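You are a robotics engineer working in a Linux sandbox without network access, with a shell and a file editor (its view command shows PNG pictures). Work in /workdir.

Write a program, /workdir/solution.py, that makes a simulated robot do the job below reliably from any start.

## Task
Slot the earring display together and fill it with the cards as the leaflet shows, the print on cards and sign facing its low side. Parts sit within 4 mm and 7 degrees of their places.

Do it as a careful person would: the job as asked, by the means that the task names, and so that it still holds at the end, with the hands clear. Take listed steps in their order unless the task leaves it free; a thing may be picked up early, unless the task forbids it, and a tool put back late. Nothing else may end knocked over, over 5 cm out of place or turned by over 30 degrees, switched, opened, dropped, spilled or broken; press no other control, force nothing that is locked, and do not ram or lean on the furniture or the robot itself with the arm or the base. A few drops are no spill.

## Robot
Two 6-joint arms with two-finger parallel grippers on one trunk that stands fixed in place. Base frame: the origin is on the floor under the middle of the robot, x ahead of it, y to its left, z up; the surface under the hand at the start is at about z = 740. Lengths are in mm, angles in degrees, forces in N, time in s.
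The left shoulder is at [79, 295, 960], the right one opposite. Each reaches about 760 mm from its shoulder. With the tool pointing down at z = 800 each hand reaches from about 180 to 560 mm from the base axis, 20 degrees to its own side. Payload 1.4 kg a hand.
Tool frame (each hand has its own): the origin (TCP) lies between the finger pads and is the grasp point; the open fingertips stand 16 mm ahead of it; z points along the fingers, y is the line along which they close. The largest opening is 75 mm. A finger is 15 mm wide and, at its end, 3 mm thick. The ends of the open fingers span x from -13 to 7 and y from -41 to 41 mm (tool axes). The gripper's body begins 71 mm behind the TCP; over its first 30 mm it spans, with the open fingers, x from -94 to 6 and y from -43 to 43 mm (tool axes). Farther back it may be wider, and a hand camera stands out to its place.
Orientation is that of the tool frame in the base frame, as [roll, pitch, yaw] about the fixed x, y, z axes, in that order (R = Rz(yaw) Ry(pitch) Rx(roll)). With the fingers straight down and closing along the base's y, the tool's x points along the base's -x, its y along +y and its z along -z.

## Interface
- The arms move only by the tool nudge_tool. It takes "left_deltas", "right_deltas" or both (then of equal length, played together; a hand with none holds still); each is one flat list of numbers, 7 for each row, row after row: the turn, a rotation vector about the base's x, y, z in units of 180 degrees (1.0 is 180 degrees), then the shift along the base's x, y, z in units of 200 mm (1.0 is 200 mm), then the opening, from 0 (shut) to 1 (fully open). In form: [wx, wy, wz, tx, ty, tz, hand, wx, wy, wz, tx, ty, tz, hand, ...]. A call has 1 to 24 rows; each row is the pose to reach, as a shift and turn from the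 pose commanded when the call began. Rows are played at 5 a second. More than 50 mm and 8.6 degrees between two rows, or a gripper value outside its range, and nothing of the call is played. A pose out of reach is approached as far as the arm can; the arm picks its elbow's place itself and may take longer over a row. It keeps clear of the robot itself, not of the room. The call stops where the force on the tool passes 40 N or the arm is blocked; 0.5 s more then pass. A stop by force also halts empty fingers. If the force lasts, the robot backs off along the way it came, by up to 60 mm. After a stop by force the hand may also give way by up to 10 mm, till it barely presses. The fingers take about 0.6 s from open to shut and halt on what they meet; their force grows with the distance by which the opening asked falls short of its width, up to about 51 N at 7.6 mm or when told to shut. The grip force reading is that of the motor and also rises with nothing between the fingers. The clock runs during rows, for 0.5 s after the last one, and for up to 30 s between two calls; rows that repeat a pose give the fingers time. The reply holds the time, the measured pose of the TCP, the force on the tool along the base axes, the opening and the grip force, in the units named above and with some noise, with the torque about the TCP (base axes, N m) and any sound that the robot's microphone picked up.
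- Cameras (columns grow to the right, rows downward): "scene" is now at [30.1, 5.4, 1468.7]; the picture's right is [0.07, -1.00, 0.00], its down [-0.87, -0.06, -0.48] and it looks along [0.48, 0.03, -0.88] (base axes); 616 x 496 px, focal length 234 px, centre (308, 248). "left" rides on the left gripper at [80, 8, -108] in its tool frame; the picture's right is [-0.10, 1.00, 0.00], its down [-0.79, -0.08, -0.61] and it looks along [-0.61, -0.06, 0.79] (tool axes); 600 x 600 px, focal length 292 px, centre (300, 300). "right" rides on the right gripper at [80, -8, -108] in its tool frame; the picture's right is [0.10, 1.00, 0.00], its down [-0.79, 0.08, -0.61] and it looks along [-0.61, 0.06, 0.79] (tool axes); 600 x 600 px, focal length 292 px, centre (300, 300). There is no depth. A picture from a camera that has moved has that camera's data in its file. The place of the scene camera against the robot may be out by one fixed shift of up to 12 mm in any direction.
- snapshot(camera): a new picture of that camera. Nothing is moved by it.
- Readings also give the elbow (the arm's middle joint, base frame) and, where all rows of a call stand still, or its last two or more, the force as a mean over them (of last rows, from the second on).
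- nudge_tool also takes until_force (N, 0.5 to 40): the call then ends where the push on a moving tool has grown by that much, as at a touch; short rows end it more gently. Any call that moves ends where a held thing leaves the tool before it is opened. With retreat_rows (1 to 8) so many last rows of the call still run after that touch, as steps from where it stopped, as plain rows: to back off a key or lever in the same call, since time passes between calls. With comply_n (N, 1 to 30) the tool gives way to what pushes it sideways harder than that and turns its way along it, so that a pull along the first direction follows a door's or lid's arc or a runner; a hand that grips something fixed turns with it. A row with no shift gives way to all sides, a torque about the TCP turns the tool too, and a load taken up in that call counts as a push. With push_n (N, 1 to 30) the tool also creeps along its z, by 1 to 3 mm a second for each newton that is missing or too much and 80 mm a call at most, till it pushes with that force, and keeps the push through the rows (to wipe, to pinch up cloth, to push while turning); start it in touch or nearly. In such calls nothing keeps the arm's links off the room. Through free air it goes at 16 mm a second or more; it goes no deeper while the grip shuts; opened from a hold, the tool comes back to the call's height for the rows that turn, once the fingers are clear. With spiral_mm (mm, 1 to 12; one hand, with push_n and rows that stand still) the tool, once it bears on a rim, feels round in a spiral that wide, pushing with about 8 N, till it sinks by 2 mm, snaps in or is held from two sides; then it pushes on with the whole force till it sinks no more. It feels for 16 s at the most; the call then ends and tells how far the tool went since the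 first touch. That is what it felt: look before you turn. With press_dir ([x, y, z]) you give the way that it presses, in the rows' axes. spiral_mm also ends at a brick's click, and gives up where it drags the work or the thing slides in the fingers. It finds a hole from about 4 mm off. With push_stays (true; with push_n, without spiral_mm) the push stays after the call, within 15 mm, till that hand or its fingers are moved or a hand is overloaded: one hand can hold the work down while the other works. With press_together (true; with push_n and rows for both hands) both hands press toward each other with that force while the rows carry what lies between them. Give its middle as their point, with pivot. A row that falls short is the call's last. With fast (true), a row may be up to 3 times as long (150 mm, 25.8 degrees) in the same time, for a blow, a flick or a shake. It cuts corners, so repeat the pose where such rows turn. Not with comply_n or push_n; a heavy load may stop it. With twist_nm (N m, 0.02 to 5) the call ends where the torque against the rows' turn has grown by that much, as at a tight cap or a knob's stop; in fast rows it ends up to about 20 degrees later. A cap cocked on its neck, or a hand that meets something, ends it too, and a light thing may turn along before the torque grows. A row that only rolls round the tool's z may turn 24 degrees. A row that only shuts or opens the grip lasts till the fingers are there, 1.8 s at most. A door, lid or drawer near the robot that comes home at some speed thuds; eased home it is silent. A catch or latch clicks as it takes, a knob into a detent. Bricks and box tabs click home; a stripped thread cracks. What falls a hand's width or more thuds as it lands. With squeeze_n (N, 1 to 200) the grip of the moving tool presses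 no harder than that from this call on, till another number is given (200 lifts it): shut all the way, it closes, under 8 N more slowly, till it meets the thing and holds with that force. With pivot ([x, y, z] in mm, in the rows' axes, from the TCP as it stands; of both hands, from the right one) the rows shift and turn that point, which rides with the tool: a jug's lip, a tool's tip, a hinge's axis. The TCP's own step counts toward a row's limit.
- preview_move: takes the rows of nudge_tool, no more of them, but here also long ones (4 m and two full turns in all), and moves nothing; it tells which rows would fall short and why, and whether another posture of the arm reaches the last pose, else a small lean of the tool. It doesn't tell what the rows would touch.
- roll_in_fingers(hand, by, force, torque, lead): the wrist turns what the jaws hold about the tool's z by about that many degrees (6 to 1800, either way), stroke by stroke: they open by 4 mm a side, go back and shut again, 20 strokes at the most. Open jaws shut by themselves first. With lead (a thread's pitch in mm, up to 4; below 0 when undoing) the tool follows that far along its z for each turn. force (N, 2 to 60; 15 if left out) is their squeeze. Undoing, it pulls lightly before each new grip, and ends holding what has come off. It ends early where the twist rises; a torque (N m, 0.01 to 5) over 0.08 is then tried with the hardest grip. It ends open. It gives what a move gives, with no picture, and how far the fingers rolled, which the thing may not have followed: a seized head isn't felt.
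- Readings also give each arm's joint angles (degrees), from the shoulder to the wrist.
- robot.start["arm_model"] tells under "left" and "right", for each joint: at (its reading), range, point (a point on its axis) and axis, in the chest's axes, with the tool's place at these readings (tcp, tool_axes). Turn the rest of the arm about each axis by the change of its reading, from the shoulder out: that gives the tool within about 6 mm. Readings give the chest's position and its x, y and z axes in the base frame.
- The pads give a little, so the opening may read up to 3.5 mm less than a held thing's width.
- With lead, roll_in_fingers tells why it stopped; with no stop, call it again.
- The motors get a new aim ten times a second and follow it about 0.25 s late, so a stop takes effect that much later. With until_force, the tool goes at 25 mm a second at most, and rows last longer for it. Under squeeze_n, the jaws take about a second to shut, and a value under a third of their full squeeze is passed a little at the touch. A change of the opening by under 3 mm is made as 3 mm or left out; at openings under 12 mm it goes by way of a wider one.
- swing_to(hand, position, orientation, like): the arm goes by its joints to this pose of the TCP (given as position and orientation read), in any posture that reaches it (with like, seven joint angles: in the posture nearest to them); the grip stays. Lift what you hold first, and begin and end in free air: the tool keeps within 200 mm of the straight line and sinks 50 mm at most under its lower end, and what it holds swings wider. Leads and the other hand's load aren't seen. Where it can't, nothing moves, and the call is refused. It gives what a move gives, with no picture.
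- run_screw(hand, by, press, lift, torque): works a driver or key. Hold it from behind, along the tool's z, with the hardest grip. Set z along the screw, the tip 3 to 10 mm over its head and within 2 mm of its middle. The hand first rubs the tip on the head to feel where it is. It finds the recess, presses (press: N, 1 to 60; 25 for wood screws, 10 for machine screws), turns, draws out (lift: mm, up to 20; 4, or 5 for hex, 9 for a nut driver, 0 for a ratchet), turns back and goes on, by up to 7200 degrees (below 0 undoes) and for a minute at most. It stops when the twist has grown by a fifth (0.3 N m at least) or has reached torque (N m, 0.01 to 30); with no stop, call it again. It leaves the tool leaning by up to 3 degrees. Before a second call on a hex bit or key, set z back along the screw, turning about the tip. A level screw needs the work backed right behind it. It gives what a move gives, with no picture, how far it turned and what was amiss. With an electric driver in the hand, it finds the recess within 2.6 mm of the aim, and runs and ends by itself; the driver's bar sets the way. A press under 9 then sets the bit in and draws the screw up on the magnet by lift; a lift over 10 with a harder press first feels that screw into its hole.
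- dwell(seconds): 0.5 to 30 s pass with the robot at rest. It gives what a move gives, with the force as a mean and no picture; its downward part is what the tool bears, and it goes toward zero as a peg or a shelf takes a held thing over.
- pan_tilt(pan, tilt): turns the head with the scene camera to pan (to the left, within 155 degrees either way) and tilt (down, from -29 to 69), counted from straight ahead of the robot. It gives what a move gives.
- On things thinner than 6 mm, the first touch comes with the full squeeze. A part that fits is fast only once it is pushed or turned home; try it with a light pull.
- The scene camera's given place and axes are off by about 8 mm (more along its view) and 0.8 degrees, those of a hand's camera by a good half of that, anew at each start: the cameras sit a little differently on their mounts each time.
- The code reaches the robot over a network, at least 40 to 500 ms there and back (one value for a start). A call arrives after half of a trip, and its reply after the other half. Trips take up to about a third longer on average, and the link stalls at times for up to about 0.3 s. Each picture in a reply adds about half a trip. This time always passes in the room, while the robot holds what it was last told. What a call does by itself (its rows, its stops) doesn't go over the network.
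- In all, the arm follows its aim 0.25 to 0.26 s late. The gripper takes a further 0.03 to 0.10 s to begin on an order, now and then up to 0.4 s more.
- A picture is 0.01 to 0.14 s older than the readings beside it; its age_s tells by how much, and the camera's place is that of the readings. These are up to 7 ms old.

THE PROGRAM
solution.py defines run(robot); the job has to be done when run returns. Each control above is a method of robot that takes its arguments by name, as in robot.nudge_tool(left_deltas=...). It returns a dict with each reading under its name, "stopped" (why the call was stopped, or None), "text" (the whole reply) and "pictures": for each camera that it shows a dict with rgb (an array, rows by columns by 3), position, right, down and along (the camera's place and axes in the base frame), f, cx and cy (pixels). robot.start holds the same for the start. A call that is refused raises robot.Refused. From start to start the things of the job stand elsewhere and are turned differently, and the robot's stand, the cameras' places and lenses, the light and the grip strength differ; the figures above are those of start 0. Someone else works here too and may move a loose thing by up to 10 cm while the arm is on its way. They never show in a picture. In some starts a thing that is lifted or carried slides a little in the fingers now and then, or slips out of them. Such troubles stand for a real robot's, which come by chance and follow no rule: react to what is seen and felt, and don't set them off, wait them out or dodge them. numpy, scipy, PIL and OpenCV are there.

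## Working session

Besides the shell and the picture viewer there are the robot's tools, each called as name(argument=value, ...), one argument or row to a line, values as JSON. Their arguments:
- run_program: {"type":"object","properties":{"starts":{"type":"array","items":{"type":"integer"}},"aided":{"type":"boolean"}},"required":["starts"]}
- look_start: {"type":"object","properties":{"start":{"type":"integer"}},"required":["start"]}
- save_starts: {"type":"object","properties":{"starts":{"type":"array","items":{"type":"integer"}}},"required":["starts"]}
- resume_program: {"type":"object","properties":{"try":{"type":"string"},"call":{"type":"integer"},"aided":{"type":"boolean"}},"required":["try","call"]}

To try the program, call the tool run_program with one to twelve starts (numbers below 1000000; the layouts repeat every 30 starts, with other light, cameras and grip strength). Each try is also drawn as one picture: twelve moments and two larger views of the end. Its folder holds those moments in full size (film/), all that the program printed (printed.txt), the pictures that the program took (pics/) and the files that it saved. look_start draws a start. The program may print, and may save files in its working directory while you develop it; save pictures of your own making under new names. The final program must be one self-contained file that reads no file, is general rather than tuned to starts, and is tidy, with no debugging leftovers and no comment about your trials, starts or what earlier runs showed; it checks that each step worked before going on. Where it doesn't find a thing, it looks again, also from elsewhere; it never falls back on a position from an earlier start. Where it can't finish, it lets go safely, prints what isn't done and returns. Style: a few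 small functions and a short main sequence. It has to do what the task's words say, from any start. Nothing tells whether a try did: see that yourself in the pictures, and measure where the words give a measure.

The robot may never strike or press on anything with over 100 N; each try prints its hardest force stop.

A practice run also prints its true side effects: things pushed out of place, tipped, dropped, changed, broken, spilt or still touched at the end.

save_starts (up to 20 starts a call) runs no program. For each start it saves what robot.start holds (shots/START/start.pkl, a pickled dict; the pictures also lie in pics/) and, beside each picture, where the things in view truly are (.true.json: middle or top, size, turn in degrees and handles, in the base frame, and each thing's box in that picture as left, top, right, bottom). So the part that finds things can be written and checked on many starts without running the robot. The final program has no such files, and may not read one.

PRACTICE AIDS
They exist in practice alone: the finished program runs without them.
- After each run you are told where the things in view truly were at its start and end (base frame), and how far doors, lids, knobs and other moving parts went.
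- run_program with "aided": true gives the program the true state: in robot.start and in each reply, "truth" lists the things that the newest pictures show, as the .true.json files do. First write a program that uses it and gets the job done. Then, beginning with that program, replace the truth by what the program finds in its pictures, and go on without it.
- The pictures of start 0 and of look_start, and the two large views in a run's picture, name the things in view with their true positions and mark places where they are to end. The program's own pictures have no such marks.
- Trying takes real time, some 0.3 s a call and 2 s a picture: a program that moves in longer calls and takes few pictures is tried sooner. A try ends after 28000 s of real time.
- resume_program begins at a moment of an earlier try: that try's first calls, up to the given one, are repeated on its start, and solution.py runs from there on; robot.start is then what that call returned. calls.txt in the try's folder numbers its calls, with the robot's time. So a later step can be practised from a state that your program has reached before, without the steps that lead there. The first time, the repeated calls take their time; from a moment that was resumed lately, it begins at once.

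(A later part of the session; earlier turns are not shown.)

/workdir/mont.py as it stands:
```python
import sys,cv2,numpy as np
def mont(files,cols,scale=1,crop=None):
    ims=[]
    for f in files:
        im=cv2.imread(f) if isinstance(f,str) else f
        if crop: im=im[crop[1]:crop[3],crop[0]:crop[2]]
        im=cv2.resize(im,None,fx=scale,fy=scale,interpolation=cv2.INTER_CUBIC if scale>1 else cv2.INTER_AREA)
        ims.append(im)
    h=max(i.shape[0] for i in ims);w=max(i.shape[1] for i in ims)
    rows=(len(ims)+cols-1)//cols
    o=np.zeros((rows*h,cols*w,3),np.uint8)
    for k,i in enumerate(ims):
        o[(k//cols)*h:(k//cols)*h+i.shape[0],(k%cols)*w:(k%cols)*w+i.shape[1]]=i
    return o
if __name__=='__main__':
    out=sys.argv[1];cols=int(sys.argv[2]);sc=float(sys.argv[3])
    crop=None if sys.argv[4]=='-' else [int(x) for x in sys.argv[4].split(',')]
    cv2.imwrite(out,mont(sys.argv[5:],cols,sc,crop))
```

```bash
cd /workdir && cat src/p1_geometry.py src/p2_belief.py
```

```text
"""Slots the earring display together and fills it with its cards.

Every thing is a shape whose place is held in one Kalman filter, together with the errors of the
arms and cameras. Each picture corrects the filter where the shapes' edges are found in it.
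Lengths are in mm, angles in degrees.
"""
import itertools

import cv2
import numpy as np
from numpy.linalg import inv, norm

RAD = np.pi / 180


class Trouble(Exception):
    """A step that could not be done."""


# ---------------------------------------------------------------- geometry

def pose(x=0.0, y=0.0, z=0.0, rx=0.0, ry=0.0, rz=0.0):
    """4 x 4 pose from a shift and a rotation vector."""
    M = np.eye(4)
    M[:3, :3] = cv2.Rodrigues(np.array([rx, ry, rz], float) * RAD)[0]
    M[:3, 3] = x, y, z
    return M


def unpose(M):
    return np.r_[M[:3, 3], cv2.Rodrigues(M[:3, :3])[0].ravel() / RAD]


def heading(M):
    return np.arctan2(M[1, 0], M[0, 0]) / RAD


def raised(M, height):
    return pose(z=height) @ M


def moved(M, points):
    return points @ M[:3, :3].T + M[:3, 3]


def unit(v):
    return v / np.maximum(norm(v, axis=-1, keepdims=True), 1e-9)


def adjoint(M):
    """Takes a small move in the axes of M to the same move in the axes of its parent."""
    A = np.zeros((6, 6))
    A[:3, :3] = A[3:, 3:] = M[:3, :3]
    A[:3, 3:] = np.cross(M[:3, 3], M[:3, :3].T).T * RAD
    return A


FACES = [(0, 1, 3, 2), (4, 6, 7, 5), (0, 4, 5, 1), (2, 3, 7, 6), (0, 2, 6, 4), (1, 5, 7, 3)]


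def block(xs, ys, zs):
    """A solid is the array of its eight corners."""
    return np.array(list(itertools.product(xs, ys, zs)), float)


def taper(low, high):
    """The solid between two rectangles (xs, ys, z)."""
    return np.array([(r[0][i], r[1][j], r[2]) for i in (0, 1) for j in (0, 1) for r in (low, high)], float)


def planes(solids):
    faces = solids[:, FACES]
    middle = faces.mean(2)
    normal = unit(np.cross(faces[:, :, 2] - faces[:, :, 0], faces[:, :, 3] - faces[:, :, 1]))
    normal *= np.sign((normal * (middle - solids.mean(1)[:, None])).sum(2))[..., None]
    return normal, (normal * middle).sum(2)


def gap(these, those, enough=40.0):
    """A lower bound of the least distance between two sets of solids, below 0 where they overlap."""
    apart = np.maximum(these.min(1)[:, None] - those.max(1), those.min(1) - these.max(1)[:, None]).max(2)
    i, j = np.nonzero(apart < enough)
    best = apart[i, j]
    for solids, k, corners in ((these, i, those[j]), (those, j, these[i])):
        used, k = np.unique(k, return_inverse=True)
        normal, offset = planes(solids[used])
        best = np.maximum(best, ((normal[k] @ corners.transpose(0, 2, 1)).min(2) - offset[k]).max(1))
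    return best.min(initial=enough)


def hidden(eye, points, solids):
    """Which points the solids hide from the eye."""
    normal, offset = planes(solids)
    room = (offset - 0.12 - normal @ eye)[..., None]
    rate = normal @ (points - eye).T + 1e-9
    enter = np.where(rate < 0, room / rate, 0).max(1, initial=0)
    leave = np.where(rate > 0, room / rate, 1).min(1, initial=1)
    return (enter < leave).any(0)


# ---------------------------------------------------------------- shapes

class Shape:
    """Solids, and points on their edges with the edge's direction and its two faces' normals and widths."""

    def __init__(self, solids, edges):
        self.solids = np.array(solids)
        rows = []
        for number, (a, b, first, second, widths) in enumerate(edges):
            a, b = np.array(a, float), np.array(b, float)
            count = int(np.clip(norm(b - a) / 3, 1, 50))
            rows += [np.r_[a + (b - a) * (k + 0.5) / count, unit(b - a), first, second, widths, number]
                     for k in range(count)]
        rows = np.array(rows)
        self.points, self.along = rows[:, :3], rows[:, 3:6]
        self.normals, self.widths, self.edge = rows[:, 6:12].reshape(-1, 2, 3), rows[:, 12:14], rows[:, 14].astype(int)


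def board(xs, tops, thickness, bottom=0.0):
    """A board standing in the x-z plane, whose top steps from each x to the next."""
    ys = (-thickness / 2, thickness / 2)
    steps = list(zip(xs, xs[1:], tops))
    outline = np.array([(xs[0], 0, bottom)] + [(x, 0, top) for a, b, top in steps for x in (a, b)] + [(xs[-1], 0, bottom)], float)
    runs = np.roll(outline, -1, 0) - outline
    outward = unit(np.cross(runs, (0, 1, 0)))
    edges = []
    for k, (a, run) in enumerate(zip(outline, runs)):
        for y in ys:
            edges.append((a + (0, y, 0), a + run + (0, y, 0), (0, np.sign(y), 0), outward[k], (15, thickness)))
        if run @ outward[k - 1] < 0:
            edges.append((a + (0, ys[0], 0), a + (0, ys[1], 0), outward[k - 1], outward[k], (norm(runs[k - 1]), norm(run))))
    shape = Shape([block((a, b), ys, (bottom, top)) for a, b, top in steps], edges)
    shape.size = np.array([xs[-1] - xs[0], thickness, max(tops)])
    return shape


def slab(length, thickness, height, bottom=0.0):
    return board((-length / 2, length / 2), (height,), thickness, bottom)


def jaws(opening):
    """The fingers' solids in the tool frame."""
    tip, knee, root = ((-6.5, 5.5), (0, 2.8), 16), ((-30, 5.5), (0, 7.5), -11), ((-94, 6), (0, 27), -55)
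    finger = np.array([taper(knee, tip), taper(root, knee)]) + (0, opening / 2, 0)
    return np.concatenate([finger, finger * (1, -1, 1)])


def fingers(opening):
    """The fingers, with the outline that their own camera sees."""
    outer = np.array([(5.1, 3.1, 14), (5.3, 7.5, -11.2), (5.6, 18.5, -38)]) + (0, opening / 2, 0)
    inner = np.array([(-7.7, 0.1, 14), (-18.7, 0.2, 2.2), (-46.4, 1.85, -30)]) + (0, opening / 2, 0)
    edges = []
    for side, k in itertools.product((-1, 1), (0, 1)):
        edges.append((*outer[k:k + 2] * (1, side, 1), (1, 0, 0), (0, side, 0), (9, 9)))
        edges.append((*inner[k:k + 2] * (1, side, 1), (0, -side, 0), (-1, 0, 0), (40, 9)))
    return Shape(jaws(opening), edges)


BASE = slab(232, 160, 22, 2)
SIDE = board((-70, -61.3, -42.7, -30, -17.3, 1.3, 14, 26.7, 45.3, 54, 60.2, 63.8, 70),
             (36, 29, 36, 66, 59, 66, 96, 89, 96, 176, 162, 176), 6)
RAIL = slab(228, 18, 18)
CARD = slab(42, 1.5, 58)
SIGN = slab(216, 3, 44)
CARD_HOLDER = slab(194, 156, 16)
SIDE_HOLDER = slab(232, 144, 18.3)


# ---------------------------------------------------------------- what is believed of places

class Belief:
    """Kalman filter over the errors of all places."""

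    def __init__(self):
        self.x, self.P = np.zeros(0), np.zeros((0, 0))

    def add(self, sigma):
        index = np.arange(len(sigma)) + len(self.x)
        self.x, self.P = np.pad(self.x, (0, len(sigma))), np.pad(self.P, (0, len(sigma)))
        self.fade(index, 0, sigma)
        return index

    def fade(self, index, keep, sigma):
        """Keep a share of what is known of these errors, and add new doubt."""
        keep = keep * np.ones(len(index))
        self.x[index] *= keep
        self.P[index] *= keep[:, None]
        self.P[:, index] *= keep
        self.P[index, index] += np.square(sigma)

    def between(self, a, b):
        """The pose of b as seen from a, and how it changes with the errors (in the axes of b)."""
        (A, Ja), (B, Jb) = a.place(), b.place()
        return inv(A) @ B, adjoint(inv(B)) @ (Jb - Ja)

    def spread(self, a, b):
        H = self.between(a, b)[1]
        return H @ self.P @ H.T

    def observe(self, a, b, seen, information, pull=0.0):
        """Take in that b was seen at this pose from a."""
        before = self.x.copy()
        for _ in range(3):
            now, H = self.between(a, b)
            gain = self.P @ H.T @ inv(information @ H @ self.P @ H.T + np.eye(6))
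            self.x = before + gain @ (pull + information @ (unpose(inv(now) @ seen) + H @ (self.x - before)))
        self.P = self.P - gain @ information @ H @ self.P
        self.P = (self.P + self.P.T) / 2


class Frame:
    """A place, known roughly against its parent."""

    def __init__(self, belief, parent, local, sigma):
        self.belief, self.parent, self.local = belief, parent, local
        self.index = belief.add(sigma)

    def put(self, parent, local, sigma):
        self.parent, self.local = parent, local
        self.belief.fade(self.index, 0, sigma)

    def doubt(self, sigma):
        self.belief.fade(self.index, 1, sigma)

    @property
    def seat(self):
        return self.local @ pose(*self.belief.x[self.index])

    @property
    def pose(self):
        return self.parent.pose @ self.seat if self.parent else self.seat

    def place(self):
        M, J = self.parent.place() if self.parent else (np.eye(4), np.zeros((6, len(self.belief.x))))
        M = M @ self.seat
        J[:, self.index] = adjoint(M)
        return M, J


class Thing(Frame):
    def __init__(self, name, shape, colour, parent, local, sigma):
        super().__init__(parent.belief, parent, local, sigma)
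        self.name, self.shape, self.colour = name, shape, colour

    @property
    def solids(self):
        return moved(self.pose, self.shape.solids)


# ---------------------------------------------------------------- the arms' build

LINKS = np.array([(0, 0, 0), (20, 0, 0), (0, 0, 264), (-60, 0, 245), (0, 0, 74), (0, 0, 0)], float)
AXES = np.array([(0, 0, 1), (0, 1, 0), (0, 1, 0), (0, 1, 0), (-1, 0, 0), (0, 0, 1)], float)
TOOL = pose(44, 0, 166.3)
LOWEST, HIGHEST = np.array([(-120, -80, 28, -87, -87, -117), (120, 115, 168, 87, 87, 117)], float)
MASSES = ((1, 1.2, (0, 0, 130)), (2, 1.0, (-50, 0, 140)), (3, 0.4, (0, 0, 60)), (5, 0.8, (8, 0, 70)))
PALM = np.array([block((-94, 6), (-47, 47), (-92, -55)), block((-78, -10), (-34, 34), (-205, -92)),
                 block((-10, 102), (-22, 22), (-140, -98))])
FOREARM = np.array([block((-100, 20), (-40, 40), (-30, 285))])
WRIST = np.array([block((-40, 40), (-42, 42), (-30, 110))])


def chain(shoulder, q):
    """The poses of the six joints and of the tool."""
    poses = [shoulder]
    for link, axis, angle in zip(LINKS, AXES, q):
        poses.append(poses[-1] @ pose(*link, *(axis * angle)))
    return poses[1:] + [poses[-1] @ TOOL]


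def angles(shoulder, tool):
    """The joint angles for a tool pose; out of reach, the elbow's goes on below its limit."""
    wrist = inv(shoulder) @ tool @ inv(TOOL)
    turn = np.arctan2(wrist[1, 3], wrist[0, 3]) / RAD
    wrist = pose(rz=-turn) @ wrist
    pitch, lean = np.arctan2(wrist[0, 2], wrist[2, 2]) % (2 * np.pi), np.arcsin(np.clip(wrist[1, 2], -1, 1))
    out, up = wrist[0, 3] - LINKS[1, 0] - LINKS[4, 2] * np.sin(pitch), wrist[2, 3] - LINKS[4, 2] * np.cos(pitch)
    upper, lower, reach = LINKS[2, 2], norm(LINKS[3]), np.hypot(out, up)
    bend = np.arccos(np.clip((reach ** 2 - upper ** 2 - lower ** 2) / (2 * upper * lower), -1, 1))
    lift = np.arctan2(out, up) - np.arctan2(lower * np.sin(bend), upper + lower * np.cos(bend))
    bend += np.arctan2(-LINKS[3, 0], LINKS[3, 2]) - max(reach - upper - lower, 0) * RAD
    roll = np.arctan2(wrist[1, 0], wrist[1, 1])
    return np.r_[turn, np.array([lift, bend, pitch - lift - bend, lean, roll]) / RAD]


def weight_torques(poses):
    torque = np.zeros(6)
    for joint, mass, centre in MASSES:
        for k in range(joint + 1):
            lever, axis = moved(poses[joint], np.array(centre)) - poses[k][:3, 3], poses[k][:3, :3] @ AXES[k]
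            torque[k] += mass * 0.0098 * (lever[0] * axis[1] - lever[1] * axis[0])
    return torque


def pose_read(reply, name):
    roll, pitch, yaw = reply[name + "_orientation"]
    return pose(*reply[name + "_position"], rz=yaw) @ pose(ry=pitch) @ pose(rx=roll)


def camera_read(picture):
    M = np.eye(4)
    M[:3] = np.c_[picture["right"], picture["down"], picture["along"], picture["position"]]
    return pose(*unpose(M))


class Linkage:
    """An arm as a place: where its tool truly is, given the joint readings."""
    OFFSET = (1.5, 1.5, 2.0, 2.0, 2.5, 2.5)
    SAG = (0.01, 0.15, 0.2, 0.5, 0.5, 0.5)
    SLACK = np.array([0.15, 0.15, 0.2, 0.25, 0.25, 0.25])

    def __init__(self, belief, name, start):
        self.belief, self.name = belief, name
        self.shoulder = pose(60, 300 if name == "left" else -300, 960)
        self.root = Frame(belief, None, self.shoulder, (3, 3, 2, 0.2, 0.2, 0.2))
        self.offset, self.sag, self.slack = belief.add(self.OFFSET), belief.add(self.SAG), belief.add(self.SLACK)
        self.mount = inv(pose_read(start, name)) @ camera_read(start["pictures"][name])
        self.camera = Frame(belief, self, self.mount, (4, 4, 4, 0.3, 0.3, 0.3))
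        self.fingers = Thing("fingers", None, "black", self, np.eye(4), np.full(6, 0.03))
        self.q = np.zeros(6)
        self.read(pose_read(start, name), start[name + "_gripper_width"])

    def read(self, tool, opening=None):
        q = angles(self.shoulder, tool)
        keep = np.exp(-abs(q - self.q) / 6)
        self.belief.fade(self.slack, keep, self.SLACK * np.sqrt(1 - keep ** 2))
        self.q, self.torque = q, weight_torques(chain(self.shoulder, q))
        if opening is not None:
            self.opening, self.fingers.shape = opening, fingers(opening)

    def error(self, torque):
        x = self.belief.x
        return x[self.offset] + x[self.slack] + x[self.sag] * torque

    @property
    def true_q(self):
        return self.q + self.error(self.torque)

    @property
    def pose(self):
        return chain(self.root.pose, self.true_q)[-1]

    def place(self):
        root, J = self.root.place()
        poses = chain(root, self.true_q)
        twists = np.array([adjoint(M)[:, 3:] @ axis for M, axis in zip(poses, AXES)]).T
        J[:, self.offset] = J[:, self.slack] = twists
        J[:, self.sag] = twists * self.torque
        return poses[-1], J

    def joints(self, tool):
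        return angles(self.root.pose, tool)

    def tool(self, q):
        return chain(self.root.pose, q)[-1]

    def leeway(self, q):
        """How far these true joint angles are from the limits."""
        q = q - self.belief.x[self.offset]
        return min((q - LOWEST).min(), (HIGHEST - q).min())

    def body(self, q, hand):
        """The solids of the arm at these true joint angles: the hand's, two of the palm, the camera, the links."""
        poses = chain(self.root.pose, q)
        return np.concatenate([moved(poses[6], hand), moved(poses[6], PALM), moved(poses[3], WRIST), moved(poses[2], FOREARM)])
```

```bash
cd /workdir && cat src/p3_vision.py
```

```text
# ---------------------------------------------------------------- finding edges in pictures

# log(red / green), log(blue / green), and how far from these a colour may be
COLOURS = {"wood": (0.25, -0.42, 0.25), "walnut": (0.25, -0.22, 0.25), "white": (0.08, -0.13, 0.18),
           "red": (1.0, -0.15, 0.55), "yellow": (0.22, -1.1, 0.5), "green": (-0.42, -0.65, 0.4),
           "blue": (-0.05, 0.15, 0.3), "black": (0.06, -0.1, 0.3), "table": (-0.12, -0.10, 0.16)}


def likeness(rgb, colour):
    """From 0 to 1: how well pixels go with a colour, whatever the shade."""
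    red, blue, room = COLOURS[colour]
    logs = np.log(np.maximum(rgb, 0) + 6)
    off = ((logs[..., 0] - logs[..., 1] - red) ** 2 + (logs[..., 2] - logs[..., 1] - blue) ** 2) / room ** 2
    like = 1 / (1 + off ** 2)
    if colour in ("black", "white"):
        bright = np.clip((rgb[..., 1] - 55) / 30, 0, 1)
        like *= bright if colour == "white" else 1 - bright
    return like


class Lens:
    def __init__(self, f=292.0, cx=300.0, cy=300.0):
        self.f, self.centre = f, np.array([cx, cy]) - 0.5

    def project(self, points):
        return points[..., :2] / np.maximum(points[..., 2:], 1) * self.f + self.centre


class View(Lens):
    """A picture with its camera."""

    def __init__(self, picture, camera):
        super().__init__(picture["f"], picture["cx"], picture["cy"])
        self.camera, self.rgb = camera, cv2.GaussianBlur(picture["rgb"].astype(np.float32), (0, 0), 0.5)

    def at(self, pixels):
        pixels = pixels.astype(np.float32)
        return cv2.remap(self.rgb, pixels[..., 0], pixels[..., 1], cv2.INTER_LINEAR, borderMode=cv2.BORDER_REPLICATE)


class Outline:
    """The edge points of a shape that a view shows, and how a small move of the shape shifts them."""

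    def __init__(self, view, shape, seen, solids):
        R, eye = seen[:3, :3], inv(seen)[:3, 3]
        points = moved(seen, shape.points)
        pixels = view.project(points)
        facing = ((eye - shape.points)[:, None] * shape.normals).sum(2) > 0
        rays = points / np.maximum(points[:, 2:], 1)
        line = np.cross(rays, shape.along @ R.T)
        line /= np.maximum(norm(line[:, :2], axis=1, keepdims=True), 1e-6)
        rate = line @ R * view.f / np.maximum(points[:, 2:], 1)
        faces = -(rate[:, None] * shape.normals[:, ::-1]).sum(2) * shape.widths
        outward = -np.sign(np.where(facing[:, 0], faces[:, 0], faces[:, 1]))[:, None]
        crease = facing.all(1)
        keep = (facing.any(1) & (points[:, 2] > 30) & (pixels > 4).all(1) & (pixels < 2 * view.centre - 4).all(1)
                & ~(crease & (abs(faces).min(1) < 2.5)) & (norm(np.cross(unit(points), shape.along @ R.T), axis=1) > 0.15))
        if len(solids) and keep.any():
            keep[keep] = ~hidden(eye, shape.points[keep], solids)
        self.pixels, self.across, self.crease = pixels[keep], (line[:, :2] * outward)[keep], crease[keep]
        self.points, rate = shape.points[keep], (rate * outward)[keep]
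        self.rates = np.c_[rate, np.cross(self.points, rate) * RAD]
        self.edge = shape.edge[keep]
        self.mates = np.bincount(self.edge, minlength=1)[self.edge]
        self.share = self.mates ** -0.5 / max((self.mates ** -0.5).sum(), 1e-9)

    def information(self, found=1.0):
        weight = found / (0.16 + 0.05 * self.mates)
        return weight, self.rates.T @ (self.rates * weight[:, None])

    def search(self, view, colour, reach):
        """For each point, the offsets and merits of the likeliest edges across it."""
        steps = np.arange(-reach - 3, reach + 3.1, 0.5)
        pixels = self.pixels[:, None] + steps[:, None] * self.across[:, None]
        along = (self.across[:, ::-1] * (-1, 1))[:, None]
        rgb = (view.at(pixels - along) + view.at(pixels) + view.at(pixels + along)) / 3
        slope = norm(rgb[:, 6:-4] - rgb[:, 4:-6], axis=2)
        like = likeness(rgb, colour)
        inner, outer = np.maximum(like[:, 2:-10], like[:, :-12]), like[:, 10:-2]
        left, peak, right = slope[:, :-2], slope[:, 1:-1], slope[:, 2:]
        inner, outer = inner[:, :peak.shape[1]], outer[:, :peak.shape[1]]
        contrast = (peak / (rgb[:, 6:-6].mean(2) + 30)) ** 2
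        merit = contrast / (contrast + 0.07 ** 2) * ((peak > left) & (peak >= right))
        merit *= 0.1 + 0.9 * inner * np.where(self.crease[:, None], outer, 1 - 0.3 * outer)
        offsets = steps[6:-6] + 0.25 * (left - right) / np.minimum(left - 2 * peak + right, -1e-6)
        best = np.argsort(-merit, axis=1)[:, :2 + int(reach // 8)]
        return np.take_along_axis(offsets, best, 1), np.take_along_axis(merit, best, 1)


def align(outline, offsets, merits, root, prior, reach):
    """The move (as root @ z, z near prior) that lays most of an outline on found edges."""
    A = outline.rates @ root
    blur = max(reach / 8, 0.6)

    def match(z, width):
        return merits / (1 + ((offsets - (z @ A.T)[..., None]) / width) ** 2) ** 2

    def worth(z, width):
        return 60 * match(z, width).max(2) @ outline.share - 0.5 * ((z - prior) ** 2).sum(1)

    z = np.zeros((1, 6))
    if reach > 3:
        tried = prior + 1.3 * np.random.default_rng(0).normal(size=(int(40 * reach), 6))
        z = np.r_[z, tried[np.argsort(-worth(tried, 2 * blur))[:10]]]
    for width in np.geomspace(2 * blur, 1, 10):
        found = match(z, width)
        target = (found ** 2 * offsets).sum(2) / ((found ** 2).sum(2) + 1e-12)
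        weight = outline.information()[0] * found.max(2) / width ** 2
        z = np.linalg.solve(A.T @ (weight[..., None] * A) + np.eye(6), ((weight * target) @ A + prior)[..., None])[..., 0]
    k = worth(z, 1).argmax()
    return z[k], match(z[k:k + 1], 1.5)[0].max(1), target[k]


def fit(view, thing, solids, least=0.3):
    """Find a thing near where it is believed to be and correct the belief. Gives the share of its outline found."""
    belief = thing.belief
    seen = belief.between(view.camera, thing)[0]
    root = np.linalg.cholesky(belief.spread(view.camera, thing) + 1e-6 * np.eye(6))
    solids = moved(inv(thing.pose), solids)
    total = np.zeros(6)
    for stage in range(3):
        outline = Outline(view, thing.shape, seen, solids)
        if len(outline.pixels) < 6:
            return None
        reach = np.clip(np.ceil(3 * norm(outline.rates @ root, axis=1).max() + 1), 3, (48, 6, 3)[stage])
        z, found, target = align(outline, *outline.search(view, thing.colour, reach), root, -total, reach)
        total += z
        last, seen = seen, seen @ pose(*(root @ z))
    quality = found @ outline.share
    if quality > least and total @ total < 50:
        weight, information = outline.information(found)
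        belief.observe(view.camera, thing, last, information, outline.rates.T @ (weight * target))
        return quality
    return 0.0


# ---------------------------------------------------------------- finding things on the table

TABLE_Z = 740.0
CELL = 3.0
CORNER = np.array([90.0, -750.0])
CELLS = np.dstack(np.mgrid[:300, :500]) * CELL + CORNER


def cell_of(points):
    index = np.clip(np.round((points[..., :2] - CORNER) / CELL).astype(int), 0, np.array(CELLS.shape[:2]) - 1)
    return index[..., 0], index[..., 1]


def grown(mask, size):
    cells = 2 * int(abs(size) / CELL) + 1
    disc = cv2.getStructuringElement(cv2.MORPH_ELLIPSE, (cells, cells))
    return (cv2.dilate if size > 0 else cv2.erode)(mask.astype(np.float32), disc)


def from_above(view, height, solids):
    """The picture laid on a level over the table, and the cells that the solids leave in sight."""
    world = inv(view.camera.pose)
    points = moved(world, np.dstack([CELLS, np.full(CELLS.shape[:2], TABLE_Z + height)]))
    pixels = view.project(points).astype(np.float32)
    sight = np.ones(view.rgb.shape[:2], np.uint8)
    for corners in moved(world, solids):
        if corners[:, 2].min() > 5:
            cv2.fillConvexPoly(sight, cv2.convexHull(view.project(corners).round().astype(np.int32)), 0)
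    sight = cv2.remap(sight, pixels[..., 0], pixels[..., 1], cv2.INTER_NEAREST)
    return view.at(pixels), (sight > 0) & (points[..., 2] > 50)


def bare(rgb, sight):
    """The cells that show the bare table, and the table's usual brightness."""
    logs = np.log(cv2.blur(rgb, (2, 2)) + 6)
    looks = logs - logs[..., 1:2] * (1, 0, 1)
    weight = sight * likeness(rgb, "table") * (norm(CELLS - (430, 0), axis=2) < 400)
    usual = np.median(looks[weight >= 0.6 * weight.max()], 0)
    return (abs(looks - usual) < (0.07, 0.45, 0.1)).all(2), np.exp(usual[1]) - 6


def candidates(view, thing, solids, allowed, count=5):
    """The likeliest places on the table of a block of this thing's size and colour."""
    length, width, height = thing.shape.size
    rgb, sight = from_above(view, height, solids)
    table, brightness = bare(rgb, sight)
    shade = rgb[..., 1] / brightness
    like = likeness(rgb, thing.colour) * np.clip((0.9 - shade if thing.colour == "walnut" else shade - 0.45) / 0.25, 0, 1)
    signed = (np.where(table, -1, like) * sight).astype(np.float32)
    reach = int(np.hypot(length, width) / 2 / CELL) + 8
    offsets = np.dstack(np.mgrid[-reach:reach + 1, -reach:reach + 1]) * CELL
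    yaws, scores = np.arange(0, 180, 3), []
    for yaw in yaws:
        outside = (abs(offsets @ pose(rz=yaw)[:2, :2]) - (length / 2, width / 2)).max(2)
        inside, ring = (outside < -1) & (outside > -30), (outside > 4) & (outside < 16)
        kernel = (inside / inside.sum() - ring / ring.sum()).astype(np.float32)
        scores.append(cv2.filter2D(signed, -1, kernel, borderType=cv2.BORDER_CONSTANT))
    best, turn, places = np.max(scores, 0) * allowed, np.argmax(scores, 0), []
    for _ in range(count):
        at = np.unravel_index(best.argmax(), best.shape)
        if best[at] > 0.5:
            places.append((best[at], pose(*CELLS[at], rz=yaws[turn[at]])))
        best[norm(CELLS - CELLS[at], axis=2) < 0.5 * width + 15] = 0
    return places


def lay_of_land(view, known):
    """Where the table is free to lay things on, and how high unknown things may stand on it and beside it."""
    rgb, sight = from_above(view, 0, known)
    free = np.maximum(grown(grown(bare(rgb, sight)[0], -4), 4), grown(~sight & (abs(CELLS[..., 1]) < 650), 7))
    labels, stats = cv2.connectedComponentsWithStats(grown(grown(free, 13), -13).astype(np.uint8))[1:3]
    free = labels == 1 + stats[1:, cv2.CC_STAT_AREA].argmax()
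    eye = view.camera.pose[:3, 3]
    standing, heights = ~free, np.zeros(free.shape)
    for height in range(20, 301, 20):
        heights[standing] = height
        standing = standing & ~free[cell_of(eye[:2] + (CELLS - eye[:2]) / (1 - height / (eye[2] - TABLE_Z)))]
    broad = grown(grown(free, -25), 25) > 0
    front = np.percentile(CELLS[broad.argmax(0), 0, 0][broad.any(0)], 50)
    middle = CELLS[..., 1][broad & (CELLS[..., 0] < front + 150)]
    beside = np.maximum(middle.min() - CELLS[..., 1], CELLS[..., 1] - middle.max())
    heights = np.where(beside > -50, np.minimum(heights, np.clip(1.5 * beside - 50, 30, 220)), heights)
    heights[CELLS[..., 0] < front + 45] = 0
    return free, TABLE_Z + grown(heights, 7)
```

```bash
cd /workdir && cat src/p4_arm.py src/p5_bench.py
```

```text
# ---------------------------------------------------------------- moving an arm

class Stopped(Trouble):
    """A move that the robot ended early."""


class Arm(Linkage):
    """Moves are given as true joint angles; the aim leads each joint by what its friction holds back."""
    FRICTION = np.array([0.08, 0.6, 0.25, 0.2, 0.15, 0.17])

    def __init__(self, robot, belief, name):
        super().__init__(belief, name, robot.start)
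        self.robot, self.held, self.asked = robot, None, 75.0
        self.aim, self.bias = self.q.copy(), np.zeros(6)
        self.rest = np.array([55 * np.sign(self.shoulder[1, 3]), -8, 98, 72, 0, 0])

    @property
    def hand(self):
        """The solids that ride on the tool."""
        solids = jaws(self.opening)
        return np.concatenate([solids, moved(self.held.seat, self.held.shape.solids)]) if self.held else solids

    @property
    def solids(self):
        return self.body(self.true_q, self.hand)

    def play(self, aims, **options):
        for first in range(0, len(aims), 24):
            start, rows = chain(self.shoulder, self.aim)[-1], []
            for self.aim in aims[first:first + 24]:
                tool = chain(self.shoulder, self.aim)[-1]
                rows += [*unpose(tool @ inv(start))[3:] / 180, *(tool - start)[:3, 3] / 200, self.asked / 75]
            reply = self.robot.nudge_tool(**{self.name + "_deltas": [float(v) for v in rows]}, **options)
            self.read(pose_read(reply, self.name), reply[self.name + "_gripper_width"])
            self.force = np.array(reply[self.name + "_force"])
            if reply["stopped"]:
                self.aim = self.q + self.bias
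                raise Stopped(f"the {self.name} arm was stopped: {reply['stopped']}")

    def steps(self, a, b, size):
        """Joint angles from a to b, so close that no part of the hand goes much farther than size between two."""
        count = int(np.ceil(norm((b - a) * (7, 6, 6, 5, 4, 3)) / size + 1e-6))
        return [a + (b - a) * (k + 1) / count for k in range(count)]

    def follow(self, way, pace=32.0, **options):
        """Go through these true joint angles in free air."""
        aims, last, lead = [], self.aim, self.aim - self.q - self.bias
        before = self.true_q
        for q in way:
            lead = np.clip(lead + 3 * (q - before), -self.FRICTION, self.FRICTION)
            aim = q - self.error(weight_torques(chain(self.shoulder, q))) + self.bias + lead
            aims += self.steps(last, aim, pace)
            last, before = aim, q
        if len(aims) > 2:
            aims.insert(-1, (aims[-2] + 2 * aims[-1]) / 3)
        self.play(aims + [last], **options)
        return self.aim - self.q - self.bias - lead

    def step(self, tool, gain=1.0):
        """One small move towards a tool pose; a joint that stuck gets more the next time."""
        change = self.joints(tool) - self.true_q
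        lead = self.aim - self.q - self.bias
        wanted = np.where(change > 0, np.maximum(lead, self.FRICTION), np.minimum(lead, -self.FRICTION))
        lead += (wanted - lead) * np.minimum(abs(change) / 0.15, 1)
        aim = self.q + self.bias + lead + gain * change
        self.play(self.steps(self.aim, aim, 12) + [aim])

    def settle(self, frame, goal, tolerance, tries=5):
        """Bring the tool, or a thing in it, to a pose."""
        seat = np.eye(4) if frame is self else frame.seat
        for _ in range(tries):
            if (abs(unpose(inv(goal) @ frame.pose)) < tolerance).all():
                return
            self.step(goal @ inv(seat))

    def relax(self):
        """Stop pressing on whatever the hand touches."""
        self.play(self.steps(self.aim, self.q + self.bias, 12))

    def grip(self, opening, **options):
        self.asked = opening
        self.play([self.aim] * 3, **options)


# ---------------------------------------------------------------- the work place

PLATE = np.array([block((-75, 160), (-420, 420), (865, 895))])
NOTHING = np.zeros((0, 8, 3))
FREE = 18.0
LYING = np.array([1, 1, 0.02, 0.005, 0.005, 0.4])


class Bench:
    """The robot, the things that it has found, and the ways between them."""

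    def __init__(self, robot):
        self.robot, self.belief, self.random = robot, Belief(), np.random.default_rng(0)
        self.table = Frame(self.belief, None, pose(z=TABLE_Z), (0, 0, 2, 0.1, 0.1, 0))
        self.arms = self.left, self.right = [Arm(robot, self.belief, name) for name in ("left", "right")]
        self.head = Frame(self.belief, None, np.eye(4), (7, 7, 11, 0.6, 0.6, 0.6))
        self.things, self.free, self.heights = [], None, np.full(CELLS.shape[:2], TABLE_Z)
        self.margin = 40.0
        for arm in self.arms:
            fit(View(robot.start["pictures"][arm.name], arm.camera), arm.fingers, NOTHING)

    def other(self, arm):
        return self.right if arm is self.left else self.left

    def solids(self, *without):
        standing = [t.solids for t in self.things if t not in without and t.parent not in self.arms]
        return np.concatenate([PLATE] + standing)

    def clearance(self, arm, without=(), extra=NOTHING, alone=False):
        """A function that tells how far the arm, at some joint angles with some hand, is from everything."""
        fixed, other = np.concatenate([self.solids(*without), extra]), self.other(arm).solids

        def clear(q, hand):
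            body = arm.body(q, hand)
            points = np.concatenate([body.reshape(-1, 3), body.mean(1)])
            least = min(gap(body, fixed, 45), (points[:, 2] - self.heights[cell_of(points)]).min())
            return least if alone else min(least, gap(body, other, 70) - 25)
        return clear

    # ---- looking

    def view(self, arm=None):
        """A new picture from a hand or from the head, and the solids that may hide things in it."""
        name = arm.name if arm else "scene"
        picture = self.robot.snapshot(camera=name)["pictures"][name]
        if arm:
            arm.read(camera_read(picture) @ inv(arm.mount))
        else:
            self.head.local = camera_read(picture)
        return View(picture, arm.camera if arm else self.head)

    def screens(self, camera):
        bodies = [a.solids[:-3] if a.camera is camera else a.solids for a in self.arms]
        return np.concatenate([self.solids()] + bodies)

    def look(self, arm, things, view=None):
        """Fit these things in a new picture, in this order; gives the share of each that was found."""
        view = view or self.view(arm)
        if arm and arm.opening > 25 and not arm.held:
            fit(view, arm.fingers, NOTHING, 0.6)
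        return {thing: fit(view, thing, self.screens(view.camera)) for thing in things}

    def haze(self, camera, things, anchors, solids):
        """How unsure things would be against the anchors after a picture from this camera pose."""
        lens = Lens()

        def information(thing):
            seen = inv(camera) @ thing.pose
            own = Outline(lens, thing.shape, seen, moved(inv(thing.pose), solids)).information(0.6)[1]
            back = adjoint(inv(thing.pose) @ things[0].pose)
            return back.T @ own @ back
        loose = np.linalg.inv(sum(map(information, anchors)) + np.diag([0.3, 0.3, 0.3, 3, 3, 3])) if anchors else np.zeros((6, 6))
        seen = sum(map(information, things))
        return inv(inv(np.eye(6) + seen @ loose) @ seen + 0.1 * np.eye(6)).diagonal()

    def viewpoints(self, arm, middle, count):
        """Random joint angles from which the hand's camera sees a point, clear of everything."""
        clear, hand, found = self.clearance(arm), arm.hand, []
        for turn, slope, far, roll, across, up in self.random.uniform((-180, 15, 170, -30, -28, 14), (180, 75, 380, 30, 28, 36), (3000, 6)):
            sight = pose(*middle, rz=turn) @ pose(ry=90 + slope) @ pose(z=-far, rz=90 + roll)
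            q = arm.joints(sight @ pose(rx=-up) @ pose(ry=across) @ inv(arm.camera.seat))
            if arm.leeway(q) > 4 and clear(q, hand) > self.margin + 5:
                found.append(q)
                if len(found) == count:
                    break
        return found

    def watch(self, arm, things, anchors=(), weights=(1, 1, 1, 0.3, 1, 1), elsewhere=False):
        """Take the hand's camera to where it sees things well, unless it does already."""
        middle = np.mean([t.solids.mean((0, 1)) for t in things], 0)
        solids, now = np.concatenate([self.solids(), self.other(arm).solids]), arm.true_q

        def cost(q):
            screens = np.concatenate([solids, arm.body(q, arm.hand)[:-3]])
            way = norm(q - now)
            haze = np.sqrt(self.haze(arm.tool(q) @ arm.camera.seat, things, anchors, screens) @ weights)
            return haze * (1 + way / 500) * (3 if elsewhere and way < 35 else 1) * (0.7 if way == 0 else 1)
        options = self.viewpoints(arm, middle, 40) + [now] * (not elsewhere)
        for q in sorted(options, key=cost)[:6]:
            way = [] if q is now else self.route(arm, q)
            if way is not None:
                return self.go(arm, way)
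        raise Trouble(f"no way to look at the {things[0].name}")

    # ---- moving

    def route(self, arm, goal, alone=False):
        """Joint angles that lead the arm to a goal clear of everything, or None."""
        clear, hand = self.clearance(arm, alone=alone), arm.hand
        ends = [(arm.tool(q), clear(q, hand)) for q in (arm.true_q, goal)]

        def passable(q):
            here = arm.tool(q)[:3, 3]
            need = min(self.margin, *(max(room - 3, min(room - 0.5, 3)) + 0.15 * norm(here - tool[:3, 3]) for tool, room in ends))
            return clear(q, hand) >= need

        def detour(tool, size):
            inward = unit((arm.shoulder - tool)[:3, 3] * (1, 1, 0)) * self.random.uniform(-0.1, 0.9)
            shift = size * self.random.uniform(0.2, 1) * (inward + self.random.normal((0, 0, 1), 0.15))
            return arm.joints(pose(*shift) @ tool)
        for size in np.linspace(0, 320, 130):
            way = [detour(tool, size + 40) for tool, _ in ends if size and self.random.random() < 0.8]
            if size > 200:
                way.insert(len(way) // 2, detour(arm.tool((arm.true_q + goal) / 2), size))
            if all(arm.leeway(q) > 0 for q in way):
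                stops = [arm.true_q] + way + [goal]
                dense = [q for a, b in zip(stops, stops[1:]) for q in arm.steps(a, b, 16)]
                if all(map(passable, dense[2::4] + dense[0::4] + dense[1::2])):
                    return way + [goal]
        return None

    def go(self, arm, way):
        if way:
            arm.bias += 0.5 * arm.follow([q for q in way for _ in range(2)][:-1])

    def travel(self, arm, goal, then=()):
        """Go to a goal; the other arm makes way if it would be too near there or at the joint angles that follow."""
        other = self.other(arm)
        crowded = any(gap(arm.body(q, arm.hand), other.solids, 70) < 25 + FREE for q in [goal, *then])
        way = None if crowded else self.route(arm, goal)
        if way is None and norm(other.true_q - other.rest) > 10:
            self.go(other, self.route(other, other.rest))
            way = self.route(arm, goal)
        if way is None:
            raise Trouble(f"no free way for the {arm.name} arm")
        self.go(arm, way)

    def way_out(self, arm, clear, tool, hand, rise=0.0):
        """Joint angles from a tool pose, first risen upright, out to free air; and the least room on that way."""
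        inward = unit((arm.shoulder - tool)[:3, 3] * (1, 1, 0))
        best = None, -99.0
        for direction in unit(np.array([(0, 0, 1), (0, 0, 1) - tool[:3, 2], 0.45 * inward + (0, 0, 1)])):
            way, least = [], 99.0
            for length in range(0, 150, 8):
                way.append(arm.joints(pose(*direction * length) @ raised(tool, rise)))
                room = clear(way[-1], hand)
                least = min(least, arm.leeway(way[-1]), room + max(4 - length / 4, 0))
                if least <= best[1] or least < 0:
                    break
                if room > FREE - length / 16 and length >= 16:
                    best = way, least
                    break
            if best[1] > 5:
                break
        return best
```

View /workdir/start0/pics/000_scene.png

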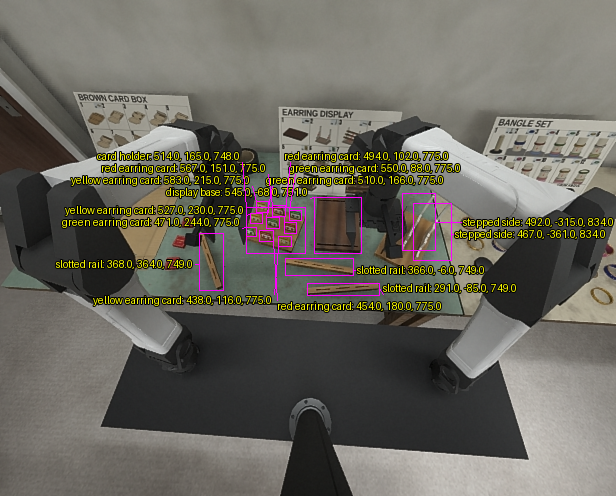

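```bash
cd /workdir && cat dbg.py t5.py tr.py t2.py && ls runs shots | head -80 && cat shots/0/pics/*scene*.true.json | head -c 2500
```

```text
from core import *
from mont import mont
np.set_printoptions(precision=2,suppress=True,linewidth=200)
def overlay(view,things,solids,sc=2,raw=None):
    im=cv2.resize(np.ascontiguousarray(np.clip(view.rgb,0,255).astype(np.uint8)[:,:,::-1]),None,fx=sc,fy=sc,interpolation=cv2.INTER_CUBIC)
    for t in things:
        o=Outline(view,t.shape,t.belief.between(view.camera,t)[0],moved(inv(t.pose),solids) if t.name!='fingers' else [])
        for u in (o.pixels+.5)*sc: im[int(u[1]),int(u[0])]=(255,0,255) if t.colour in('white','green') else (255,255,0)
    return im
def face_colour(view,t,solids):
    o=Outline(view,t.shape,t.belief.between(view.camera,t)[0],moved(inv(t.pose),solids) if t.name!='fingers' else [])
    if len(o.pixels)<10: return None
    return view.at((o.pixels-2*o.across)[None])[0]
from dbg import *;import pickle,time
ims=[]
PL=np.array([block((-75,160),(-420,420),(870,895))])
for s in [0,2,4,5,6,7,12,13,14,20,23,28]:
    L=pickle.load(open(f'runs/007_start{s}/log.pkl','rb'));Tt=L[0]['r']['truth'];hp=L[0]['r']['pictures']['scene'];t0=time.time()
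    B=Belief();table=Frame(B,None,pose(z=740),(0,0,.5,.02,.02,0));head=Frame(B,None,camera_read(hp),(7,7,11,.6,.6,.6));v=View(hp,head)
    TH=[];o=[]
    for n,sh,c in[('base',BASE,'walnut'),('sh',SIDE_HOLDER,'wood'),('ch',CARD_HOLDER,'wood')]+[('rail',RAIL,'wood')]*3:
        t=Thing(n,sh,c,table,np.eye(4),np.zeros(6));sol=np.concatenate([PL]+[k.solids for k in TH]);R=[]
        for sc,M in candidates(v,t,sol,1):
            if gap(moved(table.pose@M,t.shape.solids),sol)<-6: continue
            x,P=B.x.copy(),B.P.copy();t.put(table,M,(6,6,.1,.02,.02,2.5));q=fit(v,t,np.concatenate([sol,t.solids]));R.append(((q or 0)+sc/2,M,q,sc));B.x,B.P=x,P
        o.append(n+str(np.array([r[3] for r in R[:3]])));t.put(table,max(R,key=lambda r:r[0])[1],(6,6,.1,.02,.02,2.5));fit(v,t,np.concatenate([sol,t.solids]));TH.append(t)
        if n=='sh':
            M=t.pose
            if M[0,0]<0: M=M@pose(rz=180)
            ex=[moved(M@pose(0,y,6),SIDE.solids) for y in(0,-52)]+[moved(M@pose(0,52,6),SIGN.solids)]
        if n=='ch': ex+=[moved(t.pose,np.array([block((-90,90),(-65,65),(0,64))]))]
    print(s,round(time.time()-t0,1),' '.join(o))
    free,H=lay_of_land(v,np.concatenate([k.solids for k in TH]+ex))
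    im=from_above(v,0,PL)[0].astype(np.uint8)[...,::-1].copy();im[~free]=im[~free]//2+np.array([0,0,60],np.uint8)
    for t in TH: cv2.polylines(im,[np.array(cell_of(t.solids[0,[0,2,6,4]]))[::-1].T.astype(np.int32)],True,(0,255,255))
    ims.append(np.r_[im[::-1,::-1],cv2.applyColorMap(((H-740)*.8).astype(np.uint8),2)[::-2,::-1]])
cv2.imwrite('v/a.png',mont(ims,4,.9))
import json,glob,sys
def truth(s):
    T={}
    for f in sorted(glob.glob(f'shots/{s}/pics/*.true.json')):
        for t in json.load(open(f))['things']:
            T[(t['name'],tuple(t['centre']))]=t
    return list(T.values())
if __name__=='__main__':
  for s in list(range(32))+[60]:
    T=truth(s)
    print(s,' | '.join(f"{t['name'].split()[-1] if 'sign' not in t['name'] else t['name']} {int(t['centre'][0])},{int(t['centre'][1])} y{int(t['yaw'])}" for t in T if 'earring' not in t['name']), sum('earring' in t['name'] for t in T))
  print({(t['name'],tuple(t['size']),t['centre'][2],t['tilt']) for s in range(30) for t in truth(s)})
from dbg import *;import pickle,sys,time
from tr import truth
COL={};out=[];keep={}
for s in [0,2,4,5,6,7,12,13,14,20,23,28]:
    S=pickle.load(open(f'shots/{s}/start.pkl','rb'));L=pickle.load(open(f'runs/007_start{s}/log.pkl','rb'))
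    B=Belief();table=Frame(B,None,pose(z=740),(0,0,.5,.02,.02,0));A={n:Linkage(B,n,S) for n in('left','right')}
    Tt=L[0]['r']['truth'];flat=(.7,.7,.2,.05,.05,.4);TH=[]
    P=lambda t,dy=0:pose(*t['centre'][:2],0,rz=t['yaw']+dy)
    get=lambda k:[t for t in Tt if k in t['name']]
    base=Thing('base',BASE,'walnut',table,P(get('base')[0]),flat)
    cs=get('earring card');c=np.mean([t['centre'] for t in cs],0);Hc=pose(c[0],c[1],0,rz=cs[0]['yaw'])@pose(0,4,0)
    ch=Thing('choldr',CARD_HOLDER,'wood',table,Hc,(2,2,.2,.05,.05,1))
    sd=sorted(get('stepped'),key=lambda t:-t['centre'][1]);Hs=P(sd[0],90)
    sh=Thing('sholdr',SIDE_HOLDER,'wood',table,Hs,flat)
    TH=[base,ch,sh]+[Thing('rail',RAIL,'wood',table,P(t),flat) for t in get('rail')]
    TH+=[Thing('side',SIDE,'white',sh,pose(0,y,6),(.3,.2,.1,.7,.1,.2)) for y in(0,-52)]+[Thing('sign',SIGN,'blue',sh,pose(0,52,6,rz=180),(.3,.2,.1,.7,.1,.2))]
    for t in cs:
        p=(inv(Hc)@P(t))[:2,3];TH.append(Thing(t['name'][0],CARD,t['name'].split()[0],ch,pose(round(p[0]/66)*66,round((p[1]+4)/58)*58-3.4,6),(.4,.3,.3,2.5,.3,.6)))
    hp=L[0]['r']['pictures']['scene'];head=Frame(B,None,camera_read(hp),(8,8,8,.7,.7,.7))
    for n in A: q=fit(View(S['pictures'][n],A[n].camera),A[n].fingers,np.zeros((0,8,3)))
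    ims=[];qs=[];t0=time.time()
    for e in L:
        n=e['cam'];p=e['r']['pictures'][n];sol=[t.solids for t in TH]
        if n!='scene':
            a=A[n];a.read(camera_read(p)@inv(a.mount),e['last'][n+'_gripper_width']);sol.append(a.body()[:6])
        v=View(p,head if n=='scene' else a.camera);r=[]
        if n!='scene' and a.opening>20: r.append(('f',fit(v,a.fingers,np.zeros((0,8,3)))))
        mine=lambda:np.concatenate([t.solids for t in TH]+([a.body()[:6]] if n!='scene' else []))
        def size(t): return len(Outline(v,t.shape,B.between(v.camera,t)[0],moved(inv(t.pose),mine())).pixels)
        for t in sorted(TH[:3],key=lambda t:-size(t))+TH[3:]: r.append((t.name,fit(v,t,mine())))
        qs.append(r)
        for t in TH+([a.fingers] if n!='scene' else []):
            c=face_colour(v,t,mine())
            if c is not None and n!='scene': COL.setdefault(t.colour,[]).append(np.median(c,0))
        if str(s) in sys.argv[1:]:
            print(n,' '.join(f'{k}:{q:.2f}' for k,q in r if q is not None))
            im=overlay(v,TH+([a.fingers] if n!='scene' else []),mine(),1.5);ims.append(im[:520][::-1,::-1] if n!='scene' else im[150:670,:900])
    if ims: cv2.imwrite('v/a.png',mont(ims[:6:2]+ims[6:9],2))
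    al=[q for r in qs for k,q in r if q is not None]
    print(s,'t',round(time.time()-t0,1),'fail',sum(q==0 for q in al),len(al),'sh',B.x[sh.index][:3],[B.x[t.index][:3] for t in TH[6:9]],B.x[base.index][[0,1,5]])
    for n,a in A.items(): out.append(np.r_[B.x[a.offset],B.x[a.sag],B.x[a.root.index]])
out=np.array(out);print(out.mean(0));print(out.std(0))
for k,c in COL.items():
    c=np.array(c);l=np.log(c+6);ab=l[:,[0,2]]-l[:,1:2];print(k,len(c),np.percentile(ab[:,0],[3,50,97]),np.percentile(ab[:,1],[3,50,97]),np.percentile(c[:,1],[3,50,97]))
runs:
002_start1
004_start0
005_start9
006_start9
007_start0
007_start12
007_start13
007_start14
007_start2
007_start20
007_start23
007_start28
007_start4
007_start5
007_start6
007_start7
008_start14
008_start9

shots:
0
1
10
11
12
13
14
15
16
17
18
19
2
20
21
22
23
24
25
26
27
28
29
3
30
31
4
5
6
60
7
8
9
{"time_s": 0.0, "things": [{"name": "display base", "centre": [545.0, -68.0, 751.0], "size": [232.0, 160.0, 22.0], "yaw": 180.0, "tilt": 0, "foot_top_z": [740.0, 762.0], "box": [314, 197, 361, 253]}, {"name": "stepped side", "centre": [492.0, -315.0, 834.0], "size": [6.0, 140.0, 176.0], "yaw": -119.0, "tilt": 0, "foot_top_z": [746.0, 922.0], "box": [402, 193, 435, 250]}, {"name": "stepped side", "centre": [467.0, -361.0, 834.0], "size": [6.0, 140.0, 176.0], "yaw": -119.0, "tilt": 0, "foot_top_z": [746.0, 922.0], "box": [413, 203, 451, 260]}, {"name": "slotted rail", "centre": [368.0, 364.0, 749.0], "size": [228.0, 18.0, 18.0], "yaw": 31.0, "tilt": 0, "foot_top_z": [740.0, 758.0], "box": [199, 233, 223, 290]}, {"name": "slotted rail", "centre": [291.0, -85.0, 749.0], "size": [228.0, 18.0, 18.0], "yaw": -82.0, "tilt": 0, "foot_top_z": [740.0, 758.0], "box": [307, 283, 379, 295]}, {"name": "slotted rail", "centre": [366.0, -6.0, 749.0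], "size": [228.0, 18.0, 18.0], "yaw": -96.0, "tilt": 0, "foot_top_z": [740.0, 758.0], "box": [285, 258, 353, 275]}, {"name": "green earring card", "centre": [510.0, 166.0, 775.0], "size": [42.0, 6.0, 58.0], "yaw": -104.0, "tilt": 3, "foot_top_z": [746.0, 804.0], "box": [266, 217, 279, 228]}, {"name": "green earring card", "centre": [471.0, 244.0, 775.0], "size": [42.0, 6.0, 58.0], "yaw": -104.0, "tilt": 3, "foot_top_z": [746.0, 804.0], "box": [246, 227, 256, 236]}, {"name": "green earring card", "centre": [550.0, 88.0, 775.0], "size": [42.0, 6.0, 58.0], "yaw": -104.0, "tilt": 3, "foot_top_z": [746.0, 804.0], "box": [289, 210, 301, 220]}, {"name": "yellow earring card", "centre": [438.0, 116.0, 775.0], "size": [42.0, 6.0, 58.0], "yaw": -104.0, "tilt": 3, "foot_top_z": [746.0, 804.0], "box": [278, 236, 291, 246]}, {"name": "yellow earring card", "centre": [583.0, 215.0, 775.0], "size": [42.0, 6.0, 58.0], "yaw": -104.0, "tilt": 3, "foot_top_z": [746.0, 804.0], "box": [256, 201, 268, 212]}, {"name": "yellow earring card", "centre": [527.0, 230.0, 775.0], "size": [42.0, 6.0, 58.0], "yaw": -104.0, "tilt": 3, "foot_top_z": [746.0, 804.0], "box": [250, 213, 262, 223]}, {"name": "red earring card", "centre": [567.0, 151.0, 775.0], "size": [42.0, 6.0, 58.0], "yaw": -104.0, "tilt": 3, "foot_top_z": [746.0, 804.0], "box": [272, 205, 285, 216]}, {"name": "red earring card", "centre": [494.0, 102.0, 775.0], "size": [42.0, 6.0, 58.0], "yaw": -104.0, "tilt": 3, "foot_top_z": [746.0, 804.0], "box": [284, 222, 296, 233]}, {"name": "red earring ca
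```

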